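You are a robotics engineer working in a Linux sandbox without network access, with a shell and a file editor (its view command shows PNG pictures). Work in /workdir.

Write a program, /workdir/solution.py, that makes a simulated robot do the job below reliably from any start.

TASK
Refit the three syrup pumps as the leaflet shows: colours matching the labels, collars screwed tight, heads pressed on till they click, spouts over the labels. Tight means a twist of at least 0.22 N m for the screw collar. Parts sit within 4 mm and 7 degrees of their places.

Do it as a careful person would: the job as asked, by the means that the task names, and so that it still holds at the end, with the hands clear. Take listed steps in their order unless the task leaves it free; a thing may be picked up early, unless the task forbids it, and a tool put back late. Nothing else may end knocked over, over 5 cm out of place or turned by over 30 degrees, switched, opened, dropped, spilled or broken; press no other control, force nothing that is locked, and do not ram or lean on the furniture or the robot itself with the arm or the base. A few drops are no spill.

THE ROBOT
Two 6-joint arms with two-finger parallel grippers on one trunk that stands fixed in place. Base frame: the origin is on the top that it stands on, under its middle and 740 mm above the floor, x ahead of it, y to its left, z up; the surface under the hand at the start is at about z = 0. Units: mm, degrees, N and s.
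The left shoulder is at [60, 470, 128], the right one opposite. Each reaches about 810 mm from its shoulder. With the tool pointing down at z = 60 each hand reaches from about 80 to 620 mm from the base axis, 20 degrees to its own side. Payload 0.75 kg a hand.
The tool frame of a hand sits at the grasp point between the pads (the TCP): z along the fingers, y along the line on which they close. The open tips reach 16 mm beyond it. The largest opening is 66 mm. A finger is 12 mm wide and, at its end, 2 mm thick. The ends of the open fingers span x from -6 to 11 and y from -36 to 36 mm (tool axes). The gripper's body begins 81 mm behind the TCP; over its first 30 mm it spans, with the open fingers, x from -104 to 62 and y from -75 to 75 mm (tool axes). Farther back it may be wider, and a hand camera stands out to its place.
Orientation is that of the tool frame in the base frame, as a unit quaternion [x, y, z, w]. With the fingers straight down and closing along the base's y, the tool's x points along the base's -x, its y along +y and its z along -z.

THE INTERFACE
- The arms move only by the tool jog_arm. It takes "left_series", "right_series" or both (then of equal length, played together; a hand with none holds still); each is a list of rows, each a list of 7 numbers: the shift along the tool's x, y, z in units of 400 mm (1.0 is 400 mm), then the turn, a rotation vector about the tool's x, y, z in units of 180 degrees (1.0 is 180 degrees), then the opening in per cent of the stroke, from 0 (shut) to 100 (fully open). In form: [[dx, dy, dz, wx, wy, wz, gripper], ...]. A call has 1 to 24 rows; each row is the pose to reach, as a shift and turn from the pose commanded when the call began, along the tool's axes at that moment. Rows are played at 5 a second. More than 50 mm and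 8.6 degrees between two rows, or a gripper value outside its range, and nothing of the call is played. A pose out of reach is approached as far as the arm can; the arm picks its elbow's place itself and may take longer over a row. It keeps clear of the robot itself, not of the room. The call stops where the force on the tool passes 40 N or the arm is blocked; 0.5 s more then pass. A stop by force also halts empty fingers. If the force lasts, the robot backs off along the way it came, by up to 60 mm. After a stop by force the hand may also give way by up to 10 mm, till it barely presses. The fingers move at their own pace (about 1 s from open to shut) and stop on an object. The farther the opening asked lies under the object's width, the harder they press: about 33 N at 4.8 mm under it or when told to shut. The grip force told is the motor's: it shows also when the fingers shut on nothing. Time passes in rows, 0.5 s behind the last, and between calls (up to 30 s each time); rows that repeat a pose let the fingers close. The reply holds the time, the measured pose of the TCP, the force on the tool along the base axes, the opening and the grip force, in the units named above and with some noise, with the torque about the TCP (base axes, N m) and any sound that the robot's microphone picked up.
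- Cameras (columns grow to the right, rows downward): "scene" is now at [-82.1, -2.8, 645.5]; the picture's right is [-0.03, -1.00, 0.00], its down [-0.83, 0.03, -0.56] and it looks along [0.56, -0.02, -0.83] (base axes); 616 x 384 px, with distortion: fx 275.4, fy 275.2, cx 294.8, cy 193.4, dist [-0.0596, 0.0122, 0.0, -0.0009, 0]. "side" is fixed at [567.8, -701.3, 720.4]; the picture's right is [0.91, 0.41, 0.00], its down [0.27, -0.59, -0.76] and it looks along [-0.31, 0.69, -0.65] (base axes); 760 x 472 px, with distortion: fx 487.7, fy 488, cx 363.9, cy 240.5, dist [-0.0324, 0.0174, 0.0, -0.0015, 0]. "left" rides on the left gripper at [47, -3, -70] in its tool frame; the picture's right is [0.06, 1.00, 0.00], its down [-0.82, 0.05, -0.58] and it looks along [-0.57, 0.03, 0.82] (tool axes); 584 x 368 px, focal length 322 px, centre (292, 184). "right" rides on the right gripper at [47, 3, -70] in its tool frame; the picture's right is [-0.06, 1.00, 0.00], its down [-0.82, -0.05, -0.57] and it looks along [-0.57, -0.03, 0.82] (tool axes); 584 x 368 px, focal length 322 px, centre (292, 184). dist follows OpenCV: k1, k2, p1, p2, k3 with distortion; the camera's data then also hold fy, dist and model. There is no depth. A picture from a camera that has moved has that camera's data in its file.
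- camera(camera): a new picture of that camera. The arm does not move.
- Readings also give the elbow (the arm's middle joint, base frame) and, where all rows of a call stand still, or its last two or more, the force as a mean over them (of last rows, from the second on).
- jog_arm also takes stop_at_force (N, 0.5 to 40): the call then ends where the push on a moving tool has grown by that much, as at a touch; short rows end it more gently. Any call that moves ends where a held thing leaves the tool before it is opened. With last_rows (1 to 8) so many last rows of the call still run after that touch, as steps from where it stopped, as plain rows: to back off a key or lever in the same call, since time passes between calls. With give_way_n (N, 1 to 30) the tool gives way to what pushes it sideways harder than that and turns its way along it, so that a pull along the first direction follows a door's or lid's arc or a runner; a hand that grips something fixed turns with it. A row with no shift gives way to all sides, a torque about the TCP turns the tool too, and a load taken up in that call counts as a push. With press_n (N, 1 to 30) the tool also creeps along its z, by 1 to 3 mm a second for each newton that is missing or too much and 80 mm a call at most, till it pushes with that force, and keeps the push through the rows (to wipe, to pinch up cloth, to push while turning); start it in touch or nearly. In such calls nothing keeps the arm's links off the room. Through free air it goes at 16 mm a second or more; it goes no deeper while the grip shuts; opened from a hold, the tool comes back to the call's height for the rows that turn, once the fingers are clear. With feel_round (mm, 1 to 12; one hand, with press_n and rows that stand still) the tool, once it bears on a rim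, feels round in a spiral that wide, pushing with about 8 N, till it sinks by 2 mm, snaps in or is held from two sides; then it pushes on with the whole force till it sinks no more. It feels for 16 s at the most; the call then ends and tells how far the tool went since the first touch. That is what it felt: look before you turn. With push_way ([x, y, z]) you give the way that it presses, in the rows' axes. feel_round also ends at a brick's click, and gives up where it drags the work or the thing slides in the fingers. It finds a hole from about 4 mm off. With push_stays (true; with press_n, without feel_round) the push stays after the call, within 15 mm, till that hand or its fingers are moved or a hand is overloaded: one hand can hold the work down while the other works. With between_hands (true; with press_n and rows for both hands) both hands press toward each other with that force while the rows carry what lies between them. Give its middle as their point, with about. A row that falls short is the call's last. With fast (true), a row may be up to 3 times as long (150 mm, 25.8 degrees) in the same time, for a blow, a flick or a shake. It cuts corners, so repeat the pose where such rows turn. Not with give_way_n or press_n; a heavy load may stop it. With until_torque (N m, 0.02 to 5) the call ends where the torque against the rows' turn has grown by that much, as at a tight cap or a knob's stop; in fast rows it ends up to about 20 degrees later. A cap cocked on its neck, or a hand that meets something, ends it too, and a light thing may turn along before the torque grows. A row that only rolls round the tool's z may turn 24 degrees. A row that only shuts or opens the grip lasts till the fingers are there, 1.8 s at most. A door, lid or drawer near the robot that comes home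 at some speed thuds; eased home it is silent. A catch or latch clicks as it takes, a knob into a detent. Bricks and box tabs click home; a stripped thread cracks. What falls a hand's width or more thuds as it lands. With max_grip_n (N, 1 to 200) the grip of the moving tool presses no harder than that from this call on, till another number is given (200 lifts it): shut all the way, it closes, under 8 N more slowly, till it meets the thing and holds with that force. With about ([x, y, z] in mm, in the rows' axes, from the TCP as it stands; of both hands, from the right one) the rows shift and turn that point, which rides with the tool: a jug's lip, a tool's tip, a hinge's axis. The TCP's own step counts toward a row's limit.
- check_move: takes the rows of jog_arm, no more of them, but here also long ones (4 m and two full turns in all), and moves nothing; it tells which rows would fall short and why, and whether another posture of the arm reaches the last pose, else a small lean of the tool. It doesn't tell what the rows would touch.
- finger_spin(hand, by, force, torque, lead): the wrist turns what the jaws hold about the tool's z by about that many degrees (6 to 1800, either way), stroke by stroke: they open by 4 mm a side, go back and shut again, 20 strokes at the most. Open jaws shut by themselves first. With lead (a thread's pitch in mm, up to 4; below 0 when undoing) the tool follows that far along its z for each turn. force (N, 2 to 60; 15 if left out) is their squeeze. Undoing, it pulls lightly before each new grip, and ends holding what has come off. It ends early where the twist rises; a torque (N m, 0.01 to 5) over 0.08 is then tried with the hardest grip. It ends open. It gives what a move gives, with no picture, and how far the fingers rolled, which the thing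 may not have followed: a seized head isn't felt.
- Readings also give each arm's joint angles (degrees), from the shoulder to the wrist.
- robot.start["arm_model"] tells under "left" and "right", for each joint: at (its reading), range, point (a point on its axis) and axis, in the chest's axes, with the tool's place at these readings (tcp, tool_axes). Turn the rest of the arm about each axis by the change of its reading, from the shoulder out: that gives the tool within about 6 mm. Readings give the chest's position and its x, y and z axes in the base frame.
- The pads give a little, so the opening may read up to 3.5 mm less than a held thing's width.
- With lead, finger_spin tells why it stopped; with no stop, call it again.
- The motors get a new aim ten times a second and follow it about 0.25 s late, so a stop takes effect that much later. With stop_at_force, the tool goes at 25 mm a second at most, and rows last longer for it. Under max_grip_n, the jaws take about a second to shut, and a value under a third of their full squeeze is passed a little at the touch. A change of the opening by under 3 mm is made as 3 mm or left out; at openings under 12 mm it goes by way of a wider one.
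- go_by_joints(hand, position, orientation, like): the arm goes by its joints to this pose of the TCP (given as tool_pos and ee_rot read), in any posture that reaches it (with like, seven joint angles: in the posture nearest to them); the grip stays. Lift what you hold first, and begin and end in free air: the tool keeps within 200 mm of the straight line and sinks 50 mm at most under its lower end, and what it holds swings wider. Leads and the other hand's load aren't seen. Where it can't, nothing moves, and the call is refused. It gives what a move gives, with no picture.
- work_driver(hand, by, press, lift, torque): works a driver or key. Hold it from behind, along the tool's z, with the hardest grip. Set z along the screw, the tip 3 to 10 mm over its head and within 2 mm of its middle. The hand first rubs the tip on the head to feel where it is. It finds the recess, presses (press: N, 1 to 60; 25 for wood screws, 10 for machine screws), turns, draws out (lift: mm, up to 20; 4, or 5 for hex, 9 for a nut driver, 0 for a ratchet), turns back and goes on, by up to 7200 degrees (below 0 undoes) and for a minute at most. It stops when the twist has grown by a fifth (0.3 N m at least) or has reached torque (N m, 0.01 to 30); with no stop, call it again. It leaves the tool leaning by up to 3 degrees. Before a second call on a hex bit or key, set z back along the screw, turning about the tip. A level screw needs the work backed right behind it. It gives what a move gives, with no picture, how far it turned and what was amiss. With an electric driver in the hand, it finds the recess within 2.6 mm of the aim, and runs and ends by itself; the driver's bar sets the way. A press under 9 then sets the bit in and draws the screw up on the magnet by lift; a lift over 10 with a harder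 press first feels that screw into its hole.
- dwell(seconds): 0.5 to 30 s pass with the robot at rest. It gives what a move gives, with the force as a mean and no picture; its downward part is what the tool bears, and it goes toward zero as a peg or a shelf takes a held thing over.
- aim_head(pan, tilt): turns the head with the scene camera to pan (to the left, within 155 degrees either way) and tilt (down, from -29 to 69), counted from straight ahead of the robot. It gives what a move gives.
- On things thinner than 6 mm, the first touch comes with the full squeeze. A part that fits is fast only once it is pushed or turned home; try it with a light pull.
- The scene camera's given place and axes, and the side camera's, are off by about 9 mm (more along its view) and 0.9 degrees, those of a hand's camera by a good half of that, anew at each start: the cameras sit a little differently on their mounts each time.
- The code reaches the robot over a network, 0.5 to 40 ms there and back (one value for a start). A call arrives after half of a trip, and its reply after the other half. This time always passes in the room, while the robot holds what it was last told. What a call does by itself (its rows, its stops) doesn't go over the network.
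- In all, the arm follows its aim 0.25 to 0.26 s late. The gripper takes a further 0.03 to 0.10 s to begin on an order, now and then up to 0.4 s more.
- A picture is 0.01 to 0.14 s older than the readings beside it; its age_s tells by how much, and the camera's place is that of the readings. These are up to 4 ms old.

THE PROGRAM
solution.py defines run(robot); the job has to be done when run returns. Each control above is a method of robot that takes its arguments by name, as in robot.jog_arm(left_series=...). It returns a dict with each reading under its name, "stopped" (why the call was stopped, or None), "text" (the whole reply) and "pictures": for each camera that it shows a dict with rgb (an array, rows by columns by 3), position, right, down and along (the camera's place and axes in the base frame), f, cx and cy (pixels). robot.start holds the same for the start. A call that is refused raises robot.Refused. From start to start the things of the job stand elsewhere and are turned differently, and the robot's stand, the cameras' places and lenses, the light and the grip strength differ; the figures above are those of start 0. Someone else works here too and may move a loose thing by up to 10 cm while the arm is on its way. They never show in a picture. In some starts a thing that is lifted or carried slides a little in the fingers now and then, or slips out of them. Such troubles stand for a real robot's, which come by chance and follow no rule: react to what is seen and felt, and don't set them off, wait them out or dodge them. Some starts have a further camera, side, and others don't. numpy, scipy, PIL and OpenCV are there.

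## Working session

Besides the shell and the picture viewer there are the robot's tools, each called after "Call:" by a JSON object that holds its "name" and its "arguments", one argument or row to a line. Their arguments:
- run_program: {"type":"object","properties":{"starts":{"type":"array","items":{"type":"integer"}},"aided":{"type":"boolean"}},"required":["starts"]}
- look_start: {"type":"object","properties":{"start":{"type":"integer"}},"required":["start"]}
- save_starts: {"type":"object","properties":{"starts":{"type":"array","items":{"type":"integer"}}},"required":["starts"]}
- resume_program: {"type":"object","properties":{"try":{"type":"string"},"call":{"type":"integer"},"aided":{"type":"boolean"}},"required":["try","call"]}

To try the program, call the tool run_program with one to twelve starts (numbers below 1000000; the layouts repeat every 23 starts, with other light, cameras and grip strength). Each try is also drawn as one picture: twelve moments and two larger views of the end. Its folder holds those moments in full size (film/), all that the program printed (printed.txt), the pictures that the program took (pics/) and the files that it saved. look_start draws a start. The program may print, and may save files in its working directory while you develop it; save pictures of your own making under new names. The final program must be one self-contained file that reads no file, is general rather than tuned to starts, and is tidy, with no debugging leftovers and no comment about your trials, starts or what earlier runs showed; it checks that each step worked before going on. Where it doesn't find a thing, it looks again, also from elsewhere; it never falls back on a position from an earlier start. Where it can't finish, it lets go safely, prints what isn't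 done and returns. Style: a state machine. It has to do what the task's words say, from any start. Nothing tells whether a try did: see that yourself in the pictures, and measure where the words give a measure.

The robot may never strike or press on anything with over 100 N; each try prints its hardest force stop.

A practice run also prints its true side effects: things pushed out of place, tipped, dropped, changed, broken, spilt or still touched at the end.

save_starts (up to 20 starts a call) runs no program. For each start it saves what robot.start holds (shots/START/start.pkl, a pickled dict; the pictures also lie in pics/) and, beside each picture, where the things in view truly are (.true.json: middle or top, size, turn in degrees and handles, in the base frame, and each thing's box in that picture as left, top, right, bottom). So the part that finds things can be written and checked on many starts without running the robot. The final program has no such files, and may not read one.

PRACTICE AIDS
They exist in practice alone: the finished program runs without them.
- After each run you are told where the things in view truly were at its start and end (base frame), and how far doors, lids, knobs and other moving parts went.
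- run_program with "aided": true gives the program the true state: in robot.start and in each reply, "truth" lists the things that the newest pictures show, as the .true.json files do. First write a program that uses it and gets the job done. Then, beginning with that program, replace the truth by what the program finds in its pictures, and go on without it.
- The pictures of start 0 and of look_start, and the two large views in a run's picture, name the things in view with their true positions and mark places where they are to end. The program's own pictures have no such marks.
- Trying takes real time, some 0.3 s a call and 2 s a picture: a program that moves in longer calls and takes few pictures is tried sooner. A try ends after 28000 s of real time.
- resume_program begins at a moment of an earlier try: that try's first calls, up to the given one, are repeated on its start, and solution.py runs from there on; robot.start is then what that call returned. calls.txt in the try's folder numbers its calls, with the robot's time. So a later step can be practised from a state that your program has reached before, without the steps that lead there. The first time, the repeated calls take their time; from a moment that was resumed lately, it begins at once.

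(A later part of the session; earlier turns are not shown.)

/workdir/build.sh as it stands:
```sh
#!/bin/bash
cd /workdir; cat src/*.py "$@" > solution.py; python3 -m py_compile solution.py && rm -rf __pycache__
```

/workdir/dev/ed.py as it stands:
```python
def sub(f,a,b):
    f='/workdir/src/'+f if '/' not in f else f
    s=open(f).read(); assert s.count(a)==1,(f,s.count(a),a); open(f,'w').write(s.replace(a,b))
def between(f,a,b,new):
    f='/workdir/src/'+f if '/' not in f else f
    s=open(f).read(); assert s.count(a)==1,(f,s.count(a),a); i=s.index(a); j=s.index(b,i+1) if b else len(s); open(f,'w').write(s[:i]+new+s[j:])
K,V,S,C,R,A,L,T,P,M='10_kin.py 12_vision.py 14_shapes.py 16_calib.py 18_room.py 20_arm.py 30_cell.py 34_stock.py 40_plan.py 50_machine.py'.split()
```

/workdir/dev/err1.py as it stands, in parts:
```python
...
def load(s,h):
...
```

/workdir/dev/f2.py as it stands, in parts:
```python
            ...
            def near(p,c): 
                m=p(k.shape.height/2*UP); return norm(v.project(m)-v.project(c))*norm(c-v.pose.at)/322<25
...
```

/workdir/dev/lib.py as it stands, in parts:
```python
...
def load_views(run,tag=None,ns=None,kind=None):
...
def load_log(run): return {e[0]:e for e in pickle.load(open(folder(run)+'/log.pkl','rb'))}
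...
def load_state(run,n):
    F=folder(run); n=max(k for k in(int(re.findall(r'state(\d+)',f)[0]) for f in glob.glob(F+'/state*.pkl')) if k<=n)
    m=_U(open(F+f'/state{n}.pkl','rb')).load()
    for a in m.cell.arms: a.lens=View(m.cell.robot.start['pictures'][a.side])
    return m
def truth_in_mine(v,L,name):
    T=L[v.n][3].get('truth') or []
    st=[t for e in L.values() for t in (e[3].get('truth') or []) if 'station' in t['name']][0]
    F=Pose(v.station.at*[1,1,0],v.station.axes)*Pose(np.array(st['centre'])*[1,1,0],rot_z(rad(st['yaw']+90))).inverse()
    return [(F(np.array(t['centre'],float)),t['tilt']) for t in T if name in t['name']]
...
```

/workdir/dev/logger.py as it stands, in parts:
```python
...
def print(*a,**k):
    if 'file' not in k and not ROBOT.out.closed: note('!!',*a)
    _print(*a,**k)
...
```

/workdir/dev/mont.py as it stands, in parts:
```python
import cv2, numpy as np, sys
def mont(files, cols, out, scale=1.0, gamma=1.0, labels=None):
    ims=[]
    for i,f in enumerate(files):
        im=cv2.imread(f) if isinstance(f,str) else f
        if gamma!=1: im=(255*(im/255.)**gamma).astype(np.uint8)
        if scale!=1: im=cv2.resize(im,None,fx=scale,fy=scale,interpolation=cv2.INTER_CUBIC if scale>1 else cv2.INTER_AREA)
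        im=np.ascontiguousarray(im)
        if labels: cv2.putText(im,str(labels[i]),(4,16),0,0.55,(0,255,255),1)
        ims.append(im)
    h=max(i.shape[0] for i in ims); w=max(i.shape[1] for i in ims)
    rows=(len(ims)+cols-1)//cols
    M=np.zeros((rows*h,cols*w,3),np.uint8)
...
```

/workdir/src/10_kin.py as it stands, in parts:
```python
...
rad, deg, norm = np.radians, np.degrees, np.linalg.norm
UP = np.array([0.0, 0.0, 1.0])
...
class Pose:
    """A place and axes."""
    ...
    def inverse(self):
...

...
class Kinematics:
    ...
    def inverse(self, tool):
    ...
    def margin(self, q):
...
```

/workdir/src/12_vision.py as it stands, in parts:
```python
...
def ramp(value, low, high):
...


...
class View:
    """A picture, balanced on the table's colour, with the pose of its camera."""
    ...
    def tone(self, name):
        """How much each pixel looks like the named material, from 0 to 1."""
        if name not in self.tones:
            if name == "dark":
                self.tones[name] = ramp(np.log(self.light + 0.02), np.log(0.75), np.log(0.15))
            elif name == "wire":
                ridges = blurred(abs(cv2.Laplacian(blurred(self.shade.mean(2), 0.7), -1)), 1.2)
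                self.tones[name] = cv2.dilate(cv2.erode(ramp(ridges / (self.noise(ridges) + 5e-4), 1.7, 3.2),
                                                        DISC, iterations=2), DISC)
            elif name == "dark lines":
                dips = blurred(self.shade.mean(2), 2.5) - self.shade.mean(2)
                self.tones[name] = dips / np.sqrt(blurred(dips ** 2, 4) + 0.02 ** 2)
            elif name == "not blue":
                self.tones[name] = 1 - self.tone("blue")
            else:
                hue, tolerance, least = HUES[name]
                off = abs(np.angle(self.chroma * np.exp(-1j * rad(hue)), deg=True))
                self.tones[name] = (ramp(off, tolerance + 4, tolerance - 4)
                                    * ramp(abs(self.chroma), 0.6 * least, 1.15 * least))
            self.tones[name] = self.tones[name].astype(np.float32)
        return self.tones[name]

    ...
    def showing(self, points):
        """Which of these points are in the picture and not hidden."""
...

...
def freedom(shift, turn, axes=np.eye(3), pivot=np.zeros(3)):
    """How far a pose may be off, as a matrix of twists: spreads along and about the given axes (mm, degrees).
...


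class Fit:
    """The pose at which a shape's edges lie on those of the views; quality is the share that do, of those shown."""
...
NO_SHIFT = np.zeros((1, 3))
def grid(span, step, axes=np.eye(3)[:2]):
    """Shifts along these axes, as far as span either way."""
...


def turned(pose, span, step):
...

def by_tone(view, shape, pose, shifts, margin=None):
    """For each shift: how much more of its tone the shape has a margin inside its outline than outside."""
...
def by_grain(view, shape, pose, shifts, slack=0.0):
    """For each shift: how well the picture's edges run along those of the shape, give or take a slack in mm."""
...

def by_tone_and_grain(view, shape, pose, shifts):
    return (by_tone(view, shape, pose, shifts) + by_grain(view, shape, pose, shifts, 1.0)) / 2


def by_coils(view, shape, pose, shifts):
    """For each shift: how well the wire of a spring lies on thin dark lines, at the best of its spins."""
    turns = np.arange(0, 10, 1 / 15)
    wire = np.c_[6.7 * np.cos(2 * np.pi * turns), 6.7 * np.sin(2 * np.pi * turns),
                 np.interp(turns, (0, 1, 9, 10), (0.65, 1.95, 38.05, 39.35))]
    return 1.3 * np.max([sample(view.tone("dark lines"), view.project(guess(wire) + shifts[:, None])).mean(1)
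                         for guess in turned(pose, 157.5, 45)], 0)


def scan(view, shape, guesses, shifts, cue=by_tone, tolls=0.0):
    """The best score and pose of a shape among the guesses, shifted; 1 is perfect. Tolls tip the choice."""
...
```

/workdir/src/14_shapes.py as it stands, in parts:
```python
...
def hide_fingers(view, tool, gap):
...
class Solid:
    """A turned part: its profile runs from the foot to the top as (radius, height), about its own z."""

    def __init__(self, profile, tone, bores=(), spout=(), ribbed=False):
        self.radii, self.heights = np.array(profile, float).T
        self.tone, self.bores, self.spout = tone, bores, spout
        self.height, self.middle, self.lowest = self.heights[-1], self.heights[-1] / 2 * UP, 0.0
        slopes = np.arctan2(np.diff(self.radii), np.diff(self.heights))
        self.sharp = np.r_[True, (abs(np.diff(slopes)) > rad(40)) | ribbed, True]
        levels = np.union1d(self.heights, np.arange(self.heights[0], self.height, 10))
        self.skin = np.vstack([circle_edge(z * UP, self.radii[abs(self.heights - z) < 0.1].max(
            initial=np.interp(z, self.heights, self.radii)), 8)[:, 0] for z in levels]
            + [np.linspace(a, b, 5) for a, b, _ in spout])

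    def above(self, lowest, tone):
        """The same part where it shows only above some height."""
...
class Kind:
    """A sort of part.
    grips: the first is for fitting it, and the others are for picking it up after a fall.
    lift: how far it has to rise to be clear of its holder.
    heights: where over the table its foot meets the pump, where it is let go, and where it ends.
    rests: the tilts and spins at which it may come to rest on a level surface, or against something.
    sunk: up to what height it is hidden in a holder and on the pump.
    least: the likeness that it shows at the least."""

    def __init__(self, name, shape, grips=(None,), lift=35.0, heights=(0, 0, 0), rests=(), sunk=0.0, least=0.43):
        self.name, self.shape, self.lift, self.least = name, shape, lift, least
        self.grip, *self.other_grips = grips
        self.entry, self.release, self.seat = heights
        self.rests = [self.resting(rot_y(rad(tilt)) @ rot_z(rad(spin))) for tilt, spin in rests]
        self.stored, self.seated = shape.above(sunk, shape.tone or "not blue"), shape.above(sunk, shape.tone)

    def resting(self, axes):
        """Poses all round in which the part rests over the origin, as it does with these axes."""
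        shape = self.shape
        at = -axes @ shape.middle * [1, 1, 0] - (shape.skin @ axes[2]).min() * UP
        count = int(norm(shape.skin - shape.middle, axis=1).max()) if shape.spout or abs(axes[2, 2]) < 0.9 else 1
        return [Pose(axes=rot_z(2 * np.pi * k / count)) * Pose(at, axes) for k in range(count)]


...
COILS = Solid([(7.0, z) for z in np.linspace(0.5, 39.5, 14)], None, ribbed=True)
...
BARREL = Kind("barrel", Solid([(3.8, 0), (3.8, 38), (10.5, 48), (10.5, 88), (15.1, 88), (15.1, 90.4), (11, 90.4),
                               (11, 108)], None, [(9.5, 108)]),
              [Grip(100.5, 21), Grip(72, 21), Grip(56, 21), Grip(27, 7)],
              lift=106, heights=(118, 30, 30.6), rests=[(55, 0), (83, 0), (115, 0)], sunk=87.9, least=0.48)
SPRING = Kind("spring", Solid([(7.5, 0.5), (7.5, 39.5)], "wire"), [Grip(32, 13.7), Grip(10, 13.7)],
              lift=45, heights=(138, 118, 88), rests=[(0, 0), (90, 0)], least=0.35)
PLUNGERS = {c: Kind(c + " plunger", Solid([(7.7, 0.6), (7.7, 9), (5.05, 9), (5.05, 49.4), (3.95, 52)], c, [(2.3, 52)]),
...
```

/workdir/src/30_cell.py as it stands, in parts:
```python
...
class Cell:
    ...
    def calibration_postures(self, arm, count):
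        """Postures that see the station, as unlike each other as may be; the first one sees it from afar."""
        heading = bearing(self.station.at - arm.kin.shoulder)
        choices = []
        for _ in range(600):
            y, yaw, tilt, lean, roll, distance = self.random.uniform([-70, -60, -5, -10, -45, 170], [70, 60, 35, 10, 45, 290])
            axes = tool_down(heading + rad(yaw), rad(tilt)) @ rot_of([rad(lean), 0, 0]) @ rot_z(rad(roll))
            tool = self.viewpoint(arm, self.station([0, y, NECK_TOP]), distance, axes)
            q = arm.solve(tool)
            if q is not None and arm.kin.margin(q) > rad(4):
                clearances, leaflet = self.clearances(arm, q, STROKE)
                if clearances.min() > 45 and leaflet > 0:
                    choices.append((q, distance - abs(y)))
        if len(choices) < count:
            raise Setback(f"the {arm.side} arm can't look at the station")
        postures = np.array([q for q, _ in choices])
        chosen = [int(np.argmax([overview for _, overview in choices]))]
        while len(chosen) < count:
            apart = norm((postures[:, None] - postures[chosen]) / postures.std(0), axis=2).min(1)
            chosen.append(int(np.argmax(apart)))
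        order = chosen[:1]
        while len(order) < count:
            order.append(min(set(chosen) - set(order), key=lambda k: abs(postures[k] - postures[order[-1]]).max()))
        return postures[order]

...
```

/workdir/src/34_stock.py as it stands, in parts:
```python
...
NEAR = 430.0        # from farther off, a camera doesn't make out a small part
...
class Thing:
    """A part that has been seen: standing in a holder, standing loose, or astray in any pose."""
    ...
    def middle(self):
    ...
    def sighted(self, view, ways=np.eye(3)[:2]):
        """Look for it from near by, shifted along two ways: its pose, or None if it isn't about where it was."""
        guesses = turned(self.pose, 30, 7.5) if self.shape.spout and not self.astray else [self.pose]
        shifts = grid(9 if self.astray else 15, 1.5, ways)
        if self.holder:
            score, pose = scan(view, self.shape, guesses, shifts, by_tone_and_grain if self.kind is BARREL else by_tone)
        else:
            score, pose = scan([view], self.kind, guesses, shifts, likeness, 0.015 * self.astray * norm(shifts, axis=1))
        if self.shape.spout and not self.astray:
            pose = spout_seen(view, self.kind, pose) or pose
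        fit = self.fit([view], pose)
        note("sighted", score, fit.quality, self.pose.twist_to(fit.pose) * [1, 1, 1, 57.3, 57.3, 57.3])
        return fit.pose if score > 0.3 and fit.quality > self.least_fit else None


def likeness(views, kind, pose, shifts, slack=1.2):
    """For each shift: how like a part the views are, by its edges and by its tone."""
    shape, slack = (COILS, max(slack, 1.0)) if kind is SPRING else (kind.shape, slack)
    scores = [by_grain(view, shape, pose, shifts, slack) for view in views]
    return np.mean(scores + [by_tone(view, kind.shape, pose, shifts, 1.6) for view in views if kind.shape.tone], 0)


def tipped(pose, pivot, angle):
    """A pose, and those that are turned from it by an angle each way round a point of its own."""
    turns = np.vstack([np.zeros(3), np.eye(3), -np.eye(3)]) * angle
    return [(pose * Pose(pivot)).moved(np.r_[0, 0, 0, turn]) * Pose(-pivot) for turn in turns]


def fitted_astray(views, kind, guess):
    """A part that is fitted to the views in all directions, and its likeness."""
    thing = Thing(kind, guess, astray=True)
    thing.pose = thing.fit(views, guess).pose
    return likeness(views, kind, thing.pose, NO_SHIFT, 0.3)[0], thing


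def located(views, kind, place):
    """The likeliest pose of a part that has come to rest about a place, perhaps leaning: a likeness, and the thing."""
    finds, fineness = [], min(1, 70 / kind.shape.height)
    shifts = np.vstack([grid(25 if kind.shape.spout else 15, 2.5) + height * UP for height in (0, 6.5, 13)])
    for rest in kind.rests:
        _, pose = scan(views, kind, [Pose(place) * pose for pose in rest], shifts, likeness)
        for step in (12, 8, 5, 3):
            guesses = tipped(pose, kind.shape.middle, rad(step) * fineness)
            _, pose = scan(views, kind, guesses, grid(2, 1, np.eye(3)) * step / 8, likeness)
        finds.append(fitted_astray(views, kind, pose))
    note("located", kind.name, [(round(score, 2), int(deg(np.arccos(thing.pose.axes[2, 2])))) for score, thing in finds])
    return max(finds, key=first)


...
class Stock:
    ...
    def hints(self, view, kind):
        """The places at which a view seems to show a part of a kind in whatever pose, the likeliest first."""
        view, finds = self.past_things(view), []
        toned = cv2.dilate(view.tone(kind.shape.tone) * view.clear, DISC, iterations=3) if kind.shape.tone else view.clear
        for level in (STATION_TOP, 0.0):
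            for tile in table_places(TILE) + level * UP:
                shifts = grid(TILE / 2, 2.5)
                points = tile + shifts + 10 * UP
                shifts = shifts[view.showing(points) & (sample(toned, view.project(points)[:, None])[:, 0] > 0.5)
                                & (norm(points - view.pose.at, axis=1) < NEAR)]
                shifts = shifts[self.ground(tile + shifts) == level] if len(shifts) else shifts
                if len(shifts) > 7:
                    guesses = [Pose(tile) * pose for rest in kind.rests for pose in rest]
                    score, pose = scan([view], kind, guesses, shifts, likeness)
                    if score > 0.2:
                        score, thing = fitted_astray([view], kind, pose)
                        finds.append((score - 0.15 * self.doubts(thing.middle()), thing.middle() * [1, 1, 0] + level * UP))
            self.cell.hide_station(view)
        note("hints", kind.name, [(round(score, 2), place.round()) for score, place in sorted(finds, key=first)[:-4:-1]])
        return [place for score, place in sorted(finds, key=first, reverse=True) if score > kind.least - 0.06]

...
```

```bash
cd /workdir/dev; cat > v8.py <<'EOF'
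from lib import *
import pickle
def views():
    for a,run,n,rgb,pose,f,c,tool,gap,th in pickle.load(open('springs.pkl','rb')):
        at,ax=pose; v=View(dict(rgb=rgb,position=at,right=ax[:,0],down=ax[:,1],along=ax[:,2],f=f[0],cx=c[0]+.5,cy=c[1]+.5))
        hide_fingers(v,Pose(*tool),gap); v.run,v.n,v.yes,v.thing=run,n,a=='yes',Pose(*th); yield v
if __name__=='__main__':
    sh=grid(15,1.5); out=[]
    NB=SPRING.shape.above(0,'not blue'); RB=SPRING.shape.above(0,'rb')
    for v in views():
        rb=(v.chroma*np.exp(-1j*rad(215))).real; v.tones['rb']=ramp(rb,0.42,0.08).astype('f4')
        maps=dict(wire=by_tone(v,SPRING.shape,v.thing,sh),nb=by_tone(v,NB,v.thing,sh),rb=by_tone(v,RB,v.thing,sh),grain=by_grain(v,COILS,v.thing,sh,1.0),coils=by_coils(v,None,v.thing,sh))
        out.append((v.run,v.n,v.yes,maps))
    pickle.dump(out,open('springmaps.pkl','wb'))
EOF
time python3 v8.py; cat > v9.py <<'EOF'
from lib import *
import pickle
D=pickle.load(open('springmaps.pkl','rb')); sh=grid(15,1.5); near=norm(sh,axis=1)<6.5
C=dict(wire=lambda m:m['wire'],nb=lambda m:m['nb'],rb=lambda m:m['rb'],grain=lambda m:m['grain'],coils=lambda m:m['coils'],
 w_nb=lambda m:(m['wire']+m['nb'])/2,w_g=lambda m:(m['wire']+m['grain'])/2,w_nb_g=lambda m:(m['wire']+m['nb']+m['grain'])/3,w_rb_g=lambda m:(m['wire']+m['rb']+m['grain'])/3,
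 nb_g=lambda m:(m['nb']+m['grain'])/2,all4=lambda m:(m['wire']+m['nb']+m['grain']+m['coils'])/4, w_g_c=lambda m:(m['wire']+m['grain']+m['coils'])/3)
for k,f in C.items():
    Y=[f(m) for r,n,y,m in D if y]; N=[f(m) for r,n,y,m in D if not y]
    ref=[sh[np.argmax(C['all4'](m))] for r,n,y,m in D if y]
    print(f'{k:7s}','yes',np.percentile([a.max() for a in Y],[0,2,5,10,50]),'no',np.percentile([a.max() for a in N],[50,90,95,100]),'far',sum(not near[np.argmax(a)] for a in Y),'off',np.percentile([norm(sh[np.argmax(a)]-r) for a,r in zip(Y,ref)],[50,90,100]))
for r,n,y,m in D:
    if y and C['all4'](m).max()<0.42: print(r,n,{k:round(float(a[np.argmax(C['all4'](m))]),2) for k,a in m.items()},sh[np.argmax(C['all4'](m))])
EOF
python3 v9.py
```

```text
wire    yes [0.07 0.12 0.48 0.59 0.78] no [0.09 0.17 0.19 0.29] far 2 off [ 0.    3.35 14.23]
nb      yes [0.21 0.28 0.34 0.41 0.68] no [0.04 0.07 0.07 0.13] far 6 off [ 1.5   3.35 10.82]
rb      yes [0.16 0.21 0.25 0.32 0.51] no [0.04 0.09 0.11 0.13] far 5 off [ 1.5   3.35 10.82]
grain   yes [0.44 0.47 0.53 0.54 0.61] no [0.2  0.26 0.27 0.3 ] far 7 off [ 1.5   4.74 20.4 ]
coils   yes [0.26 0.3  0.31 0.32 0.36] no [0.19 0.27 0.35 0.4 ] far 69 off [ 4.74 15.   17.1 ]
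w_nb    yes [0.31 0.38 0.42 0.51 0.7 ] no [0.05 0.09 0.1  0.14] far 1 off [0.   3.35 7.5 ]
w_g     yes [0.26 0.32 0.51 0.57 0.69] no [0.12 0.17 0.18 0.2 ] far 1 off [0.   2.56 9.6 ]
w_nb_g  yes [0.38 0.41 0.46 0.53 0.66] no [0.08 0.11 0.12 0.13] far 2 off [0.   3.18 5.41]
w_rb_g  yes [0.33 0.35 0.44 0.5  0.61] no [0.08 0.11 0.12 0.14] far 1 off [0.   3.35 9.6 ]
nb_g    yes [0.38 0.41 0.47 0.5  0.63] no [0.1  0.12 0.14 0.15] far 3 off [1.5  3.35 5.41]
all4    yes [0.24 0.26 0.31 0.36 0.47] no [0.09 0.12 0.13 0.16] far 1 off [0. 0. 0.]
w_g_c   yes [0.19 0.22 0.31 0.35 0.44] no [0.12 0.16 0.18 0.22] far 1 off [0.   3.35 6.71]
022_start16 139 {'wire': 0.37, 'nb': 0.35, 'rb': 0.25, 'grain': 0.45, 'coils': 0.03} [-1.5  0.   0. ]
022_start16 156 {'wire': 0.52, 'nb': 0.64, 'rb': 0.45, 'grain': 0.51, 'coils': -0.21} [0. 0. 0.]
022_start17 144 {'wire': 0.41, 'nb': 0.28, 'rb': 0.2, 'grain': 0.52, 'coils': 0.01} [-1.5 -1.5  0. ]
022_start17 188 {'wire': 0.55, 'nb': 0.26, 'rb': 0.18, 'grain': 0.59, 'coils': -0.14} [-1.5  3.   0. ]
023_start23 152 {'wire': 0.54, 'nb': 0.53, 'rb': 0.42, 'grain': 0.55, 'coils': -0.06} [-4.5  3.   0. ]
023_start23 269 {'wire': 0.62, 'nb': 0.87, 'rb': 0.73, 'grain': 0.48, 'coils': -0.33} [0. 3. 0.]
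023_start24 137 {'wire': 0.6, 'nb': 0.54, 'rb': 0.39, 'grain': 0.56, 'coils': -0.18} [ 1.5 -1.5  0. ]
023_start24 242 {'wire': 0.41, 'nb': 0.2, 'rb': 0.14, 'grain': 0.55, 'coils': 0.13} [-1.5 -1.5  0. ]
023_start25 143 {'wire': 0.73, 'nb': 0.47, 'rb': 0.32, 'grain': 0.64, 'coils': -0.18} [0. 0. 0.]
023_start27 136 {'wire': 0.43, 'nb': 0.2, 'rb': 0.13, 'grain': 0.55, 'coils': 0.35} [-1.5  0.   0. ]
023_start29 147 {'wire': 0.61, 'nb': 0.33, 'rb': 0.24, 'grain': 0.59, 'coils': 0.07} [-4.5  3.   0. ]
023_start39 137 {'wire': 0.59, 'nb': 0.55, 'rb': 0.42, 'grain': 0.53, 'coils': -0.01} [-3.   1.5  0. ]
023_start39 155 {'wire': 0.67, 'nb': 0.52, 'rb': 0.43, 'grain': 0.57, 'coils': -0.12} [0. 0. 0.]
024_start31 162 {'wire': 0.78, 'nb': 0.53, 'rb': 0.35, 'grain': 0.62, 'coils': -0.27} [-1.5  1.5  0. ]
024_start33 136 {'wire': 0.57, 'nb': 0.45, 'rb': 0.36, 'grain': 0.49, 'coils': -0.01} [-1.5  1.5  0. ]
024_start35 148 {'wire': 0.81, 'nb': 0.1, 'rb': 0.12, 'grain': 0.7, 'coils': -0.18} [0. 0. 0.]
024_start40 132 {'wire': 0.77, 'nb': 0.35, 'rb': 0.23, 'grain': 0.65, 'coils': -0.31} [0.  1.5 0. ]
024_start41 136 {'wire': 0.42, 'nb': 0.53, 'rb': 0.3, 'grain': 0.48, 'coils': -0.11} [-3.  3.  0.]
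024_start42 135 {'wire': 0.5, 'nb': 0.47, 'rb': 0.34, 'grain': 0.52, 'coils': 0.04} [-1.5  4.5  0. ]
024_start42 152 {'wire': 0.2, 'nb': 0.3, 'rb': 0.23, 'grain': 0.55, 'coils': 0.25} [0. 0. 0.]
024_start42 170 {'wire': 0.44, 'nb': 0.38, 'rb': 0.32, 'grain': 0.58, 'coils': 0.18} [0.  1.5 0. ]
025_start44 151 {'wire': 0.76, 'nb': 0.31, 'rb': 0.22, 'grain': 0.67, 'coils': -0.11} [-4.5  0.   0. ]
025_start47 133 {'wire': 0.57, 'nb': 0.62, 'rb': 0.52, 'grain': 0.53, 'coils': -0.12} [-1.5  1.5  0. ]
025_start48 150 {'wire': 0.73, 'nb': 0.46, 'rb': 0.31, 'grain': 0.52, 'coils': -0.04} [1.5 1.5 0. ]
025_start48 167 {'wire': 0.8, 'nb': 0.43, 'rb': 0.32, 'grain': 0.59, 'coils': -0.2} [ 1.5 -1.5  0. ]
025_start49 152 {'wire': 0.55, 'nb': 0.34, 'rb': 0.23, 'grain': 0.53, 'coils': 0.07} [-3.  3.  0.]
025_start50 187 {'wire': 0.33, 'nb': 0.46, 'rb': 0.36, 'grain': 0.57, 'coils': 0.29} [4.5 0.  0. ]
025_start51 153 {'wire': 0.42, 'nb': 0.34, 'rb': 0.23, 'grain': 0.6, 'coils': -0.19} [ 0.  -1.5  0. ]
025_start54 138 {'wire': 0.69, 'nb': 0.53, 'rb': 0.48, 'grain': 0.53, 'coils': -0.08} [-1.5  0.   0. ]
025_start67 134 {'wire': 0.87, 'nb': 0.41, 'rb': 0.34, 'grain': 0.65, 'coils': -0.34} [0. 0. 0.]
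027_start52 135 {'wire': 0.79, 'nb': 0.53, 'rb': 0.35, 'grain': 0.59, 'coils': -0.32} [-1.5  1.5  0. ]
027_start55 183 {'wire': 0.63, 'nb': 0.43, 'rb': 0.3, 'grain': 0.58, 'coils': -0.19} [ 0.  -1.5  0. ]
027_start55 211 {'wire': 0.55, 'nb': 0.59, 'rb': 0.46, 'grain': 0.44, 'coils': -0.02} [0. 3. 0.]
027_start58 147 {'wire': 0.74, 'nb': 0.08, 'rb': 0.1, 'grain': 0.66, 'coils': -0.12} [0. 0. 0.]
027_start58 163 {'wire': 0.7, 'nb': 0.32, 'rb': 0.24, 'grain': 0.62, 'coils': -0.12} [1.5 0.  0. ]
027_start60 135 {'wire': 0.12, 'nb': 0.46, 'rb': 0.32, 'grain': 0.49, 'coils': -0.0} [0.  1.5 0. ]
027_start60 139 {'wire': 0.11, 'nb': 0.73, 'rb': 0.56, 'grain': 0.43, 'coils': -0.29} [0.  1.5 0. ]
027_start60 144 {'wire': 0.29, 'nb': 0.7, 'rb': 0.59, 'grain': 0.57, 'coils': 0.05} [1.5 0.  0. ]
027_start60 165 {'wire': 0.17, 'nb': 0.34, 'rb': 0.25, 'grain': 0.48, 'coils': 0.17} [1.5 0.  0. ]
027_start60 169 {'wire': 0.02, 'nb': 0.64, 'rb': 0.49, 'grain': 0.46, 'coils': -0.12} [-1.5  1.5  0. ]
027_start60 177 {'wire': 0.08, 'nb': 0.48, 'rb': 0.36, 'grain': 0.55, 'coils': -0.07} [ 0. -3.  0.]
027_start60 191 {'wire': 0.03, 'nb': 0.6, 'rb': 0.43, 'grain': 0.3, 'coils': 0.09} [-3.   1.5  0. ]
027_start61 196 {'wire': 0.83, 'nb': 0.41, 'rb': 0.31, 'grain': 0.54, 'coils': -0.23} [-1.5  1.5  0. ]
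027_start61 212 {'wire': 0.68, 'nb': 0.4, 'rb': 0.32, 'grain': 0.6, 'coils': -0.02} [-1.5  3.   0. ]
027_start62 135 {'wire': 0.65, 'nb': 0.54, 'rb': 0.4, 'grain': 0.59, 'coils': -0.13} [ 1.5 -4.5  0. ]
027_start63 137 {'wire': 0.34, 'nb': 0.32, 'rb': 0.25, 'grain': 0.6, 'coils': 0.27} [ 3. -3.  0.]
027_start68 138 {'wire': 0.64, 'nb': 0.41, 'rb': 0.35, 'grain': 0.67, 'coils': -0.16} [0. 3. 0.]
real	0m21.693s
user	0m21.508s
sys	0m0.352s
```

```bash
cd /workdir/dev; cat > v10.py <<'EOF'
from lib import *
sh=grid(15,1.5)
def mix(v): v.tones['mix']=(v.tone('wire')+v.tone('not blue'))/2
SH={t:SPRING.shape.above(0,t) for t in('wire','mix','not blue',None)}
res={k:[] for k in SH}; tags=[]
for F in sorted(glob.glob('/workdir/runs/02[457]_*')):
    run=os.path.basename(F); V=[v for v in load_views(run,tag='approach',kind='spring') if abs(v.thing.at[2]-13)<0.5 and v.thing.axes[2,2]>0.9999]
    for a,b in zip(V,V[1:]+[None]):
        if (a.tool.inverse()*a.thing)(32*UP)[2]<45: continue
        if b is not None and (b.tool.inverse()*b.thing)(32*UP)[2]>45: b=None
        mix(a); b and mix(b)
        m=(by_tone(a,SH['mix'],a.thing,sh,1.6)+by_grain(a,COILS,a.thing,sh,1.2))/2
        p=Pose(a.thing.at+sh[np.argmax(m)],a.thing.axes); tags.append((run,a.n,m.max(),*sh[np.argmax(m)][:2]))
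        sp=freedom((2.5,2.5,.2),(0,0,4.5))
        for k,s in SH.items():
            f=Fit([a],s,p,sp,(4,3,2)); g=b and Fit([b],s,f.pose,sp,(4,3,2)); h=b and Fit([a,b],s,g.pose,sp,(3,2))
            res[k].append((f.quality,norm(f.pose.at-p.at),g.quality if b else np.nan,norm(g.pose.at-f.pose.at) if b else np.nan,*((h.pose.at-a.thing.at)[:2] if b else (np.nan,)*2)))
print(len(tags),np.percentile([t[2] for t in tags],[0,5,50]))
for k,R in res.items():
    R=np.array(R); print(k,'q1',np.percentile(R[:,0],[0,5,50]),'move',np.percentile(R[:,1],[50,95,100]),'q2',np.nanpercentile(R[:,2],[0,5,50]),'d12',np.nanpercentile(R[:,3],[50,95,100]),'vs wire',np.nanpercentile(norm(R[:,4:]-np.array(res['wire'])[:,4:],axis=1),[50,95,100]))
for i,t in enumerate(tags):
    if 'start60' in t[0]: print(t,[np.array(res[k][i][:2]) for k in SH])
EOF
python3 v10.py
```

```text
112 [0.44 0.51 0.68]
wire q1 [0.14 0.36 0.72] move [0.54 1.23 1.38] q2 [0.45 0.55 0.71] d12 [0.3  0.9  1.52] vs wire [0. 0. 0.]
mix q1 [0.39 0.53 0.76] move [0.53 1.26 1.42] q2 [0.48 0.59 0.75] d12 [0.3  0.82 1.6 ] vs wire [0.05 0.57 1.04]
not blue q1 [0.18 0.36 0.61] move [0.56 1.34 1.74] q2 [0.2  0.35 0.63] d12 [0.33 0.8  1.01] vs wire [0.19 1.1  1.57]
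None q1 [0.53 0.65 0.77] move [0.55 1.11 1.29] q2 [0.54 0.68 0.78] d12 [0.27 0.61 1.16] vs wire [0.08 0.86 1.3 ]
('027_start60', 135, np.float64(0.45691618628475494), np.float64(-1.5), np.float64(0.0)) [array([0.32, 1.03]), array([0.48, 0.96]), array([0.55, 0.99]), array([0.64, 0.91])]
('027_start60', 139, np.float64(0.43947026660165334), np.float64(0.0), np.float64(1.5)) [array([0.3 , 0.17]), array([0.56, 0.23]), array([0.55, 0.18]), array([0.72, 0.19])]
('027_start60', 144, np.float64(0.6232427486397416), np.float64(1.5), np.float64(-1.5)) [array([0.52, 0.61]), array([0.65, 0.58]), array([0.72, 1.37]), array([0.77, 0.56])]
('027_start60', 165, np.float64(0.507976929593847), np.float64(0.0), np.float64(0.0)) [array([0.37, 0.42]), array([0.53, 0.41]), array([0.5 , 0.45]), array([0.65, 0.47])]
('027_start60', 169, np.float64(0.457302930809558), np.float64(0.0), np.float64(1.5)) [array([0.14, 0.47]), array([0.49, 0.39]), array([0.5 , 0.48]), array([0.61, 0.48])]
('027_start60', 177, np.float64(0.4769450744627542), np.float64(0.0), np.float64(-1.5)) [array([0.22, 1.09]), array([0.5 , 0.48]), array([0.56, 0.56]), array([0.66, 0.51])]
('027_start60', 191, np.float64(0.4572768170738464), np.float64(1.5), np.float64(-1.5)) [array([0.25, 0.01]), array([0.53, 0.61]), array([0.57, 0.4 ]), array([0.75, 0.21])]
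```

```bash
cd /workdir/dev; cat > e34.py <<'EOF'
from ed import *
sub(V,'''            elif name == "dark lines":''','''            elif name == "wire on blue":
                self.tones[name] = (self.tone("wire") + self.tone("not blue")) / 2
            elif name == "dark lines":''')
between(V,'def by_tone_and_grain(','def by_coils(','')
sub(S,'''    def __init__(self, profile, tone, bores=(), spout=(), ribbed=False):
        self.radii, self.heights = np.array(profile, float).T
        self.tone, self.bores, self.spout = tone, bores, spout
''','''    def __init__(self, profile, tone, bores=(), spout=(), ribbed=False, coils=None):
        self.radii, self.heights = np.array(profile, float).T
        self.tone, self.bores, self.spout, self.coils = tone, bores, spout, coils
''')
sub(S,'''    least: the likeness that it shows at the least."""

    def __init__(self, name, shape, grips=(None,), lift=35.0, heights=(0, 0, 0), rests=(), sunk=0.0, least=0.43):
''','''    least: the likeness that it shows at the least.
    on_blue: the tone by which a colourless part stands out from its holder."""

    def __init__(self, name, shape, grips=(None,), lift=35.0, heights=(0, 0, 0), rests=(), sunk=0.0, least=0.43,
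                 on_blue=None):
''')
sub(S,'''        self.stored, self.seated = shape.above(sunk, shape.tone or "not blue"), shape.above(sunk, shape.tone)
''','''        self.stored = shape.above(sunk, on_blue or shape.tone)
        self.seated = shape.above(sunk, None if on_blue else shape.tone)
''')
sub(S,'''sunk=87.9, least=0.48)''','''sunk=87.9, least=0.48,
              on_blue="not blue")''')
sub(S,'''Solid([(7.5, 0.5), (7.5, 39.5)], "wire"), ''','''Solid([(7.5, 0.5), (7.5, 39.5)], "wire", coils=COILS), ''')
sub(S,'''rests=[(0, 0), (90, 0)], least=0.35)''','''rests=[(0, 0), (90, 0)], least=0.35, on_blue="wire on blue")''')
sub(T,'''        if self.holder:
            score, pose = scan(view, self.shape, guesses, shifts, by_tone_and_grain if self.kind is BARREL else by_tone)
        else:
            score, pose = scan([view], self.kind, guesses, shifts, likeness, 0.015 * self.astray * norm(shifts, axis=1))
''','''        score, pose = scan([view], self.shape, guesses, shifts, likeness, 0.015 * self.astray * norm(shifts, axis=1))
''')
between(T,'def likeness(','def tipped(','''def likeness(views, shape, pose, shifts, slack=1.2):
    """For each shift: how like a part the views are, by its edges and by its tone."""
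    lines, slack = (shape.coils, max(slack, 1.0)) if shape.coils else (shape, slack)
    scores = [by_grain(view, lines, pose, shifts, slack) for view in views]
    return np.mean(scores + [by_tone(view, shape, pose, shifts, 1.6) for view in views if shape.tone], 0)


''')
sub(T,'likeness(views, kind, thing.pose, NO_SHIFT, 0.3)','likeness(views, kind.shape, thing.pose, NO_SHIFT, 0.3)')
sub(T,'scan(views, kind, [Pose(place)','scan(views, kind.shape, [Pose(place)')
sub(T,'scan(views, kind, guesses,','scan(views, kind.shape, guesses,')
sub(T,'scan([view], kind, guesses,','scan([view], kind.shape, guesses,')
sub(L,'if q is not None and arm.kin.margin(q) > rad(4):','if q is not None and arm.kin.margin(q) > rad(4) and q[2] > rad(30):')
EOF
python3 e34.py; cat > v11.py <<'EOF'
from lib import *
import collections
R=collections.defaultdict(list)
W=SPRING.shape
for F in sorted(glob.glob('/workdir/runs/02[3457]_*')):
    run=os.path.basename(F); L=load_log(run)
    V=[v for v in load_views(run,tag='search') if v.kind.name.split()[-1] in('spring','plunger','barrel')]
    for v in V[:8]:
        m=load_state(run,v.n+3)
        for holder,pose in m.stock.holders.items():
            if norm(pose.at-v.pose.at)>=NEAR: continue
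            sc,p=scan(v,holder.shape,turned(pose,4,2),grid(8,2)); f=Fit([v],holder.shape,p,freedom((5,5,1),(0,0,4)),(6,4,3,2))
            if sc*f.quality<0.5: continue
            for place,kind in holder.slots:
                th=Thing(kind,Pose(f.pose.at*[1,1,0],f.pose.axes)*Pose(place),holder)
                if v.showing(th.pose(th.shape.skin[th.shape.skin[:,2]>=th.shape.lowest])).mean()<0.9: continue
                here=[n for n in('spring','orange plunger','green plunger','pink plunger','barrel') for c,t in truth_in_mine(v,L,n) if norm((c-th.middle())[:2])<14]
                lab='yes' if kind.name in here else 'other' if here else 'no'
                s1=scan(v,th.shape,[th.pose],grid(4,1))[0]; s2=scan([v],th.shape,[th.pose],grid(4,1),likeness)[0]
                s0=scan(v,W,[th.pose],grid(4,1))[0] if kind is SPRING else s1
                R[kind.name.split()[-1],lab].append((s0,s1,s2))
for k in sorted(R):
    a=np.array(R[k]); print(k,len(a),*[np.percentile(a[:,i],[0,3,10,50] if k[1]=='yes' else [50,90,97,100]) for i in range(3)])
EOF
time python3 v11.py
```

```text
('barrel', 'no') 14 [0.02 0.16 0.19 0.2 ] [0.02 0.16 0.19 0.2 ] [0.18 0.26 0.28 0.29]
('barrel', 'yes') 138 [0.46 0.48 0.53 0.9 ] [0.46 0.48 0.53 0.9 ] [0.56 0.65 0.7  0.87]
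('plunger', 'no') 519 [0.   0.   0.   0.03] [0.   0.   0.   0.03] [0.11 0.19 0.25 0.31]
('plunger', 'other') 916 [0.   0.03 0.18 0.5 ] [0.   0.03 0.18 0.5 ] [0.27 0.4  0.42 0.44]
('plunger', 'yes') 242 [0.   0.   0.   0.87] [0.   0.   0.   0.87] [0.23 0.33 0.39 0.82]
('spring', 'no') 172 [0.11 0.22 0.31 0.38] [0.06 0.12 0.18 0.34] [0.12 0.26 0.41 0.57]
('spring', 'other') 242 [0.33 0.6  0.8  0.87] [0.38 0.64 0.78 0.87] [0.46 0.8  0.88 0.91]
('spring', 'yes') 144 [0.32 0.43 0.49 0.63] [0.4  0.46 0.5  0.65] [0.39 0.48 0.53 0.61]
real	1m14.452s
user	1m11.732s
sys	0m2.371s
```

```bash
cd /workdir && ./build.sh dev/logger.py && python3 dev/undef.py; wc -l src/*.py solution.py; ls; ls dev
```

```text
unused local pose __init__
unused local wire by_coils
unused local at resting
unused local bend press
unused local tucked travel
unused local lines likeness
unused local pivot in_hand
unused local arm placings
unused local crowding plan_meeting
unused local poses plan_meeting
unused local axes poses
unused local top press_top
unused local ROBOT run
unused globals {'run', 'held_log'}
attrs never read {'persistent_load', 'persistent_id'}
self attrs never set set()
   150 src/10_kin.py
   277 src/12_vision.py
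   233 src/14_shapes.py
    79 src/16_calib.py
    76 src/18_room.py
   200 src/20_arm.py
   259 src/30_cell.py
   319 src/34_stock.py
   172 src/40_plan.py
   558 src/50_machine.py
  2395 solution.py
  4718 total
build.sh
dev
old
pics
runs
shots
solution.py
src
start0
R.pkl
a1.py
a10.py
a11.py
a2.py
a3.py
a4.py
a5.py
a6.py
a7.py
a8.py
a9.py
b1.py
base0.py
c1.py
c2.py
c3.py
c4.py
cal0left.pkl
cal0right.pkl
cal1left.pkl
cal1right.pkl
cal3left.pkl
cal3right.pkl
coil.pkl
col1.py
col2.py
d1.py
dd.py
e.py
e1.py
e2.py
e3.py
e30.py
e31.py
e32.py
e33.py
e34.py
e4.py
e5.py
e6.py
ed.py
err1.py
err2.py
f1.py
f2.py
f3.py
f4.py
fake.py
fing.py
fing2.py
fing3.py
fit1.py
fric.py
g1.py
g2.py
g3.py
g4.py
g5.py
g6.py
h1.py
k1.py
k2.pkl
k2.py
kin.py
l.png
lay.pkl
lay.py
lib.py
logger.py
m1.png
m2.png
m3.png
mont.py
nt
o1.py
o1.txt
o2.txt
p1.py
pf.py
plot.py
poses0.pkl
poses1.pkl
poses3.pkl
q1.py
q2.py
s1.pkl
s1.py
s10.py
s10b.py
s11.py
s2.pkl
s2.py
s3.py
s4.py
s5.py
s6.py
s7.py
s8.py
s9.py
sab.py
sag.py
sagD.pkl
spout.pkl
springmaps.pkl
springs.pkl
t1.py
t10.py
t11.py
t12.py
t13.py
t14.py
t15.py
t2.py
t3.py
t4.py
t5.py
t6.py
t7.py
t8.py
t9.py
u1.py
u2.py
u3.pkl
u3.py
u4.py
u5.py
u6.py
u7.py
u8.py
u9.py
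undef.py
v1.py
v10.py
v11.py
v2.py
v3.py
v4.py
v5.py
v6.py
v7.py
v8.py
v9.py
vis0.py
x.py
```

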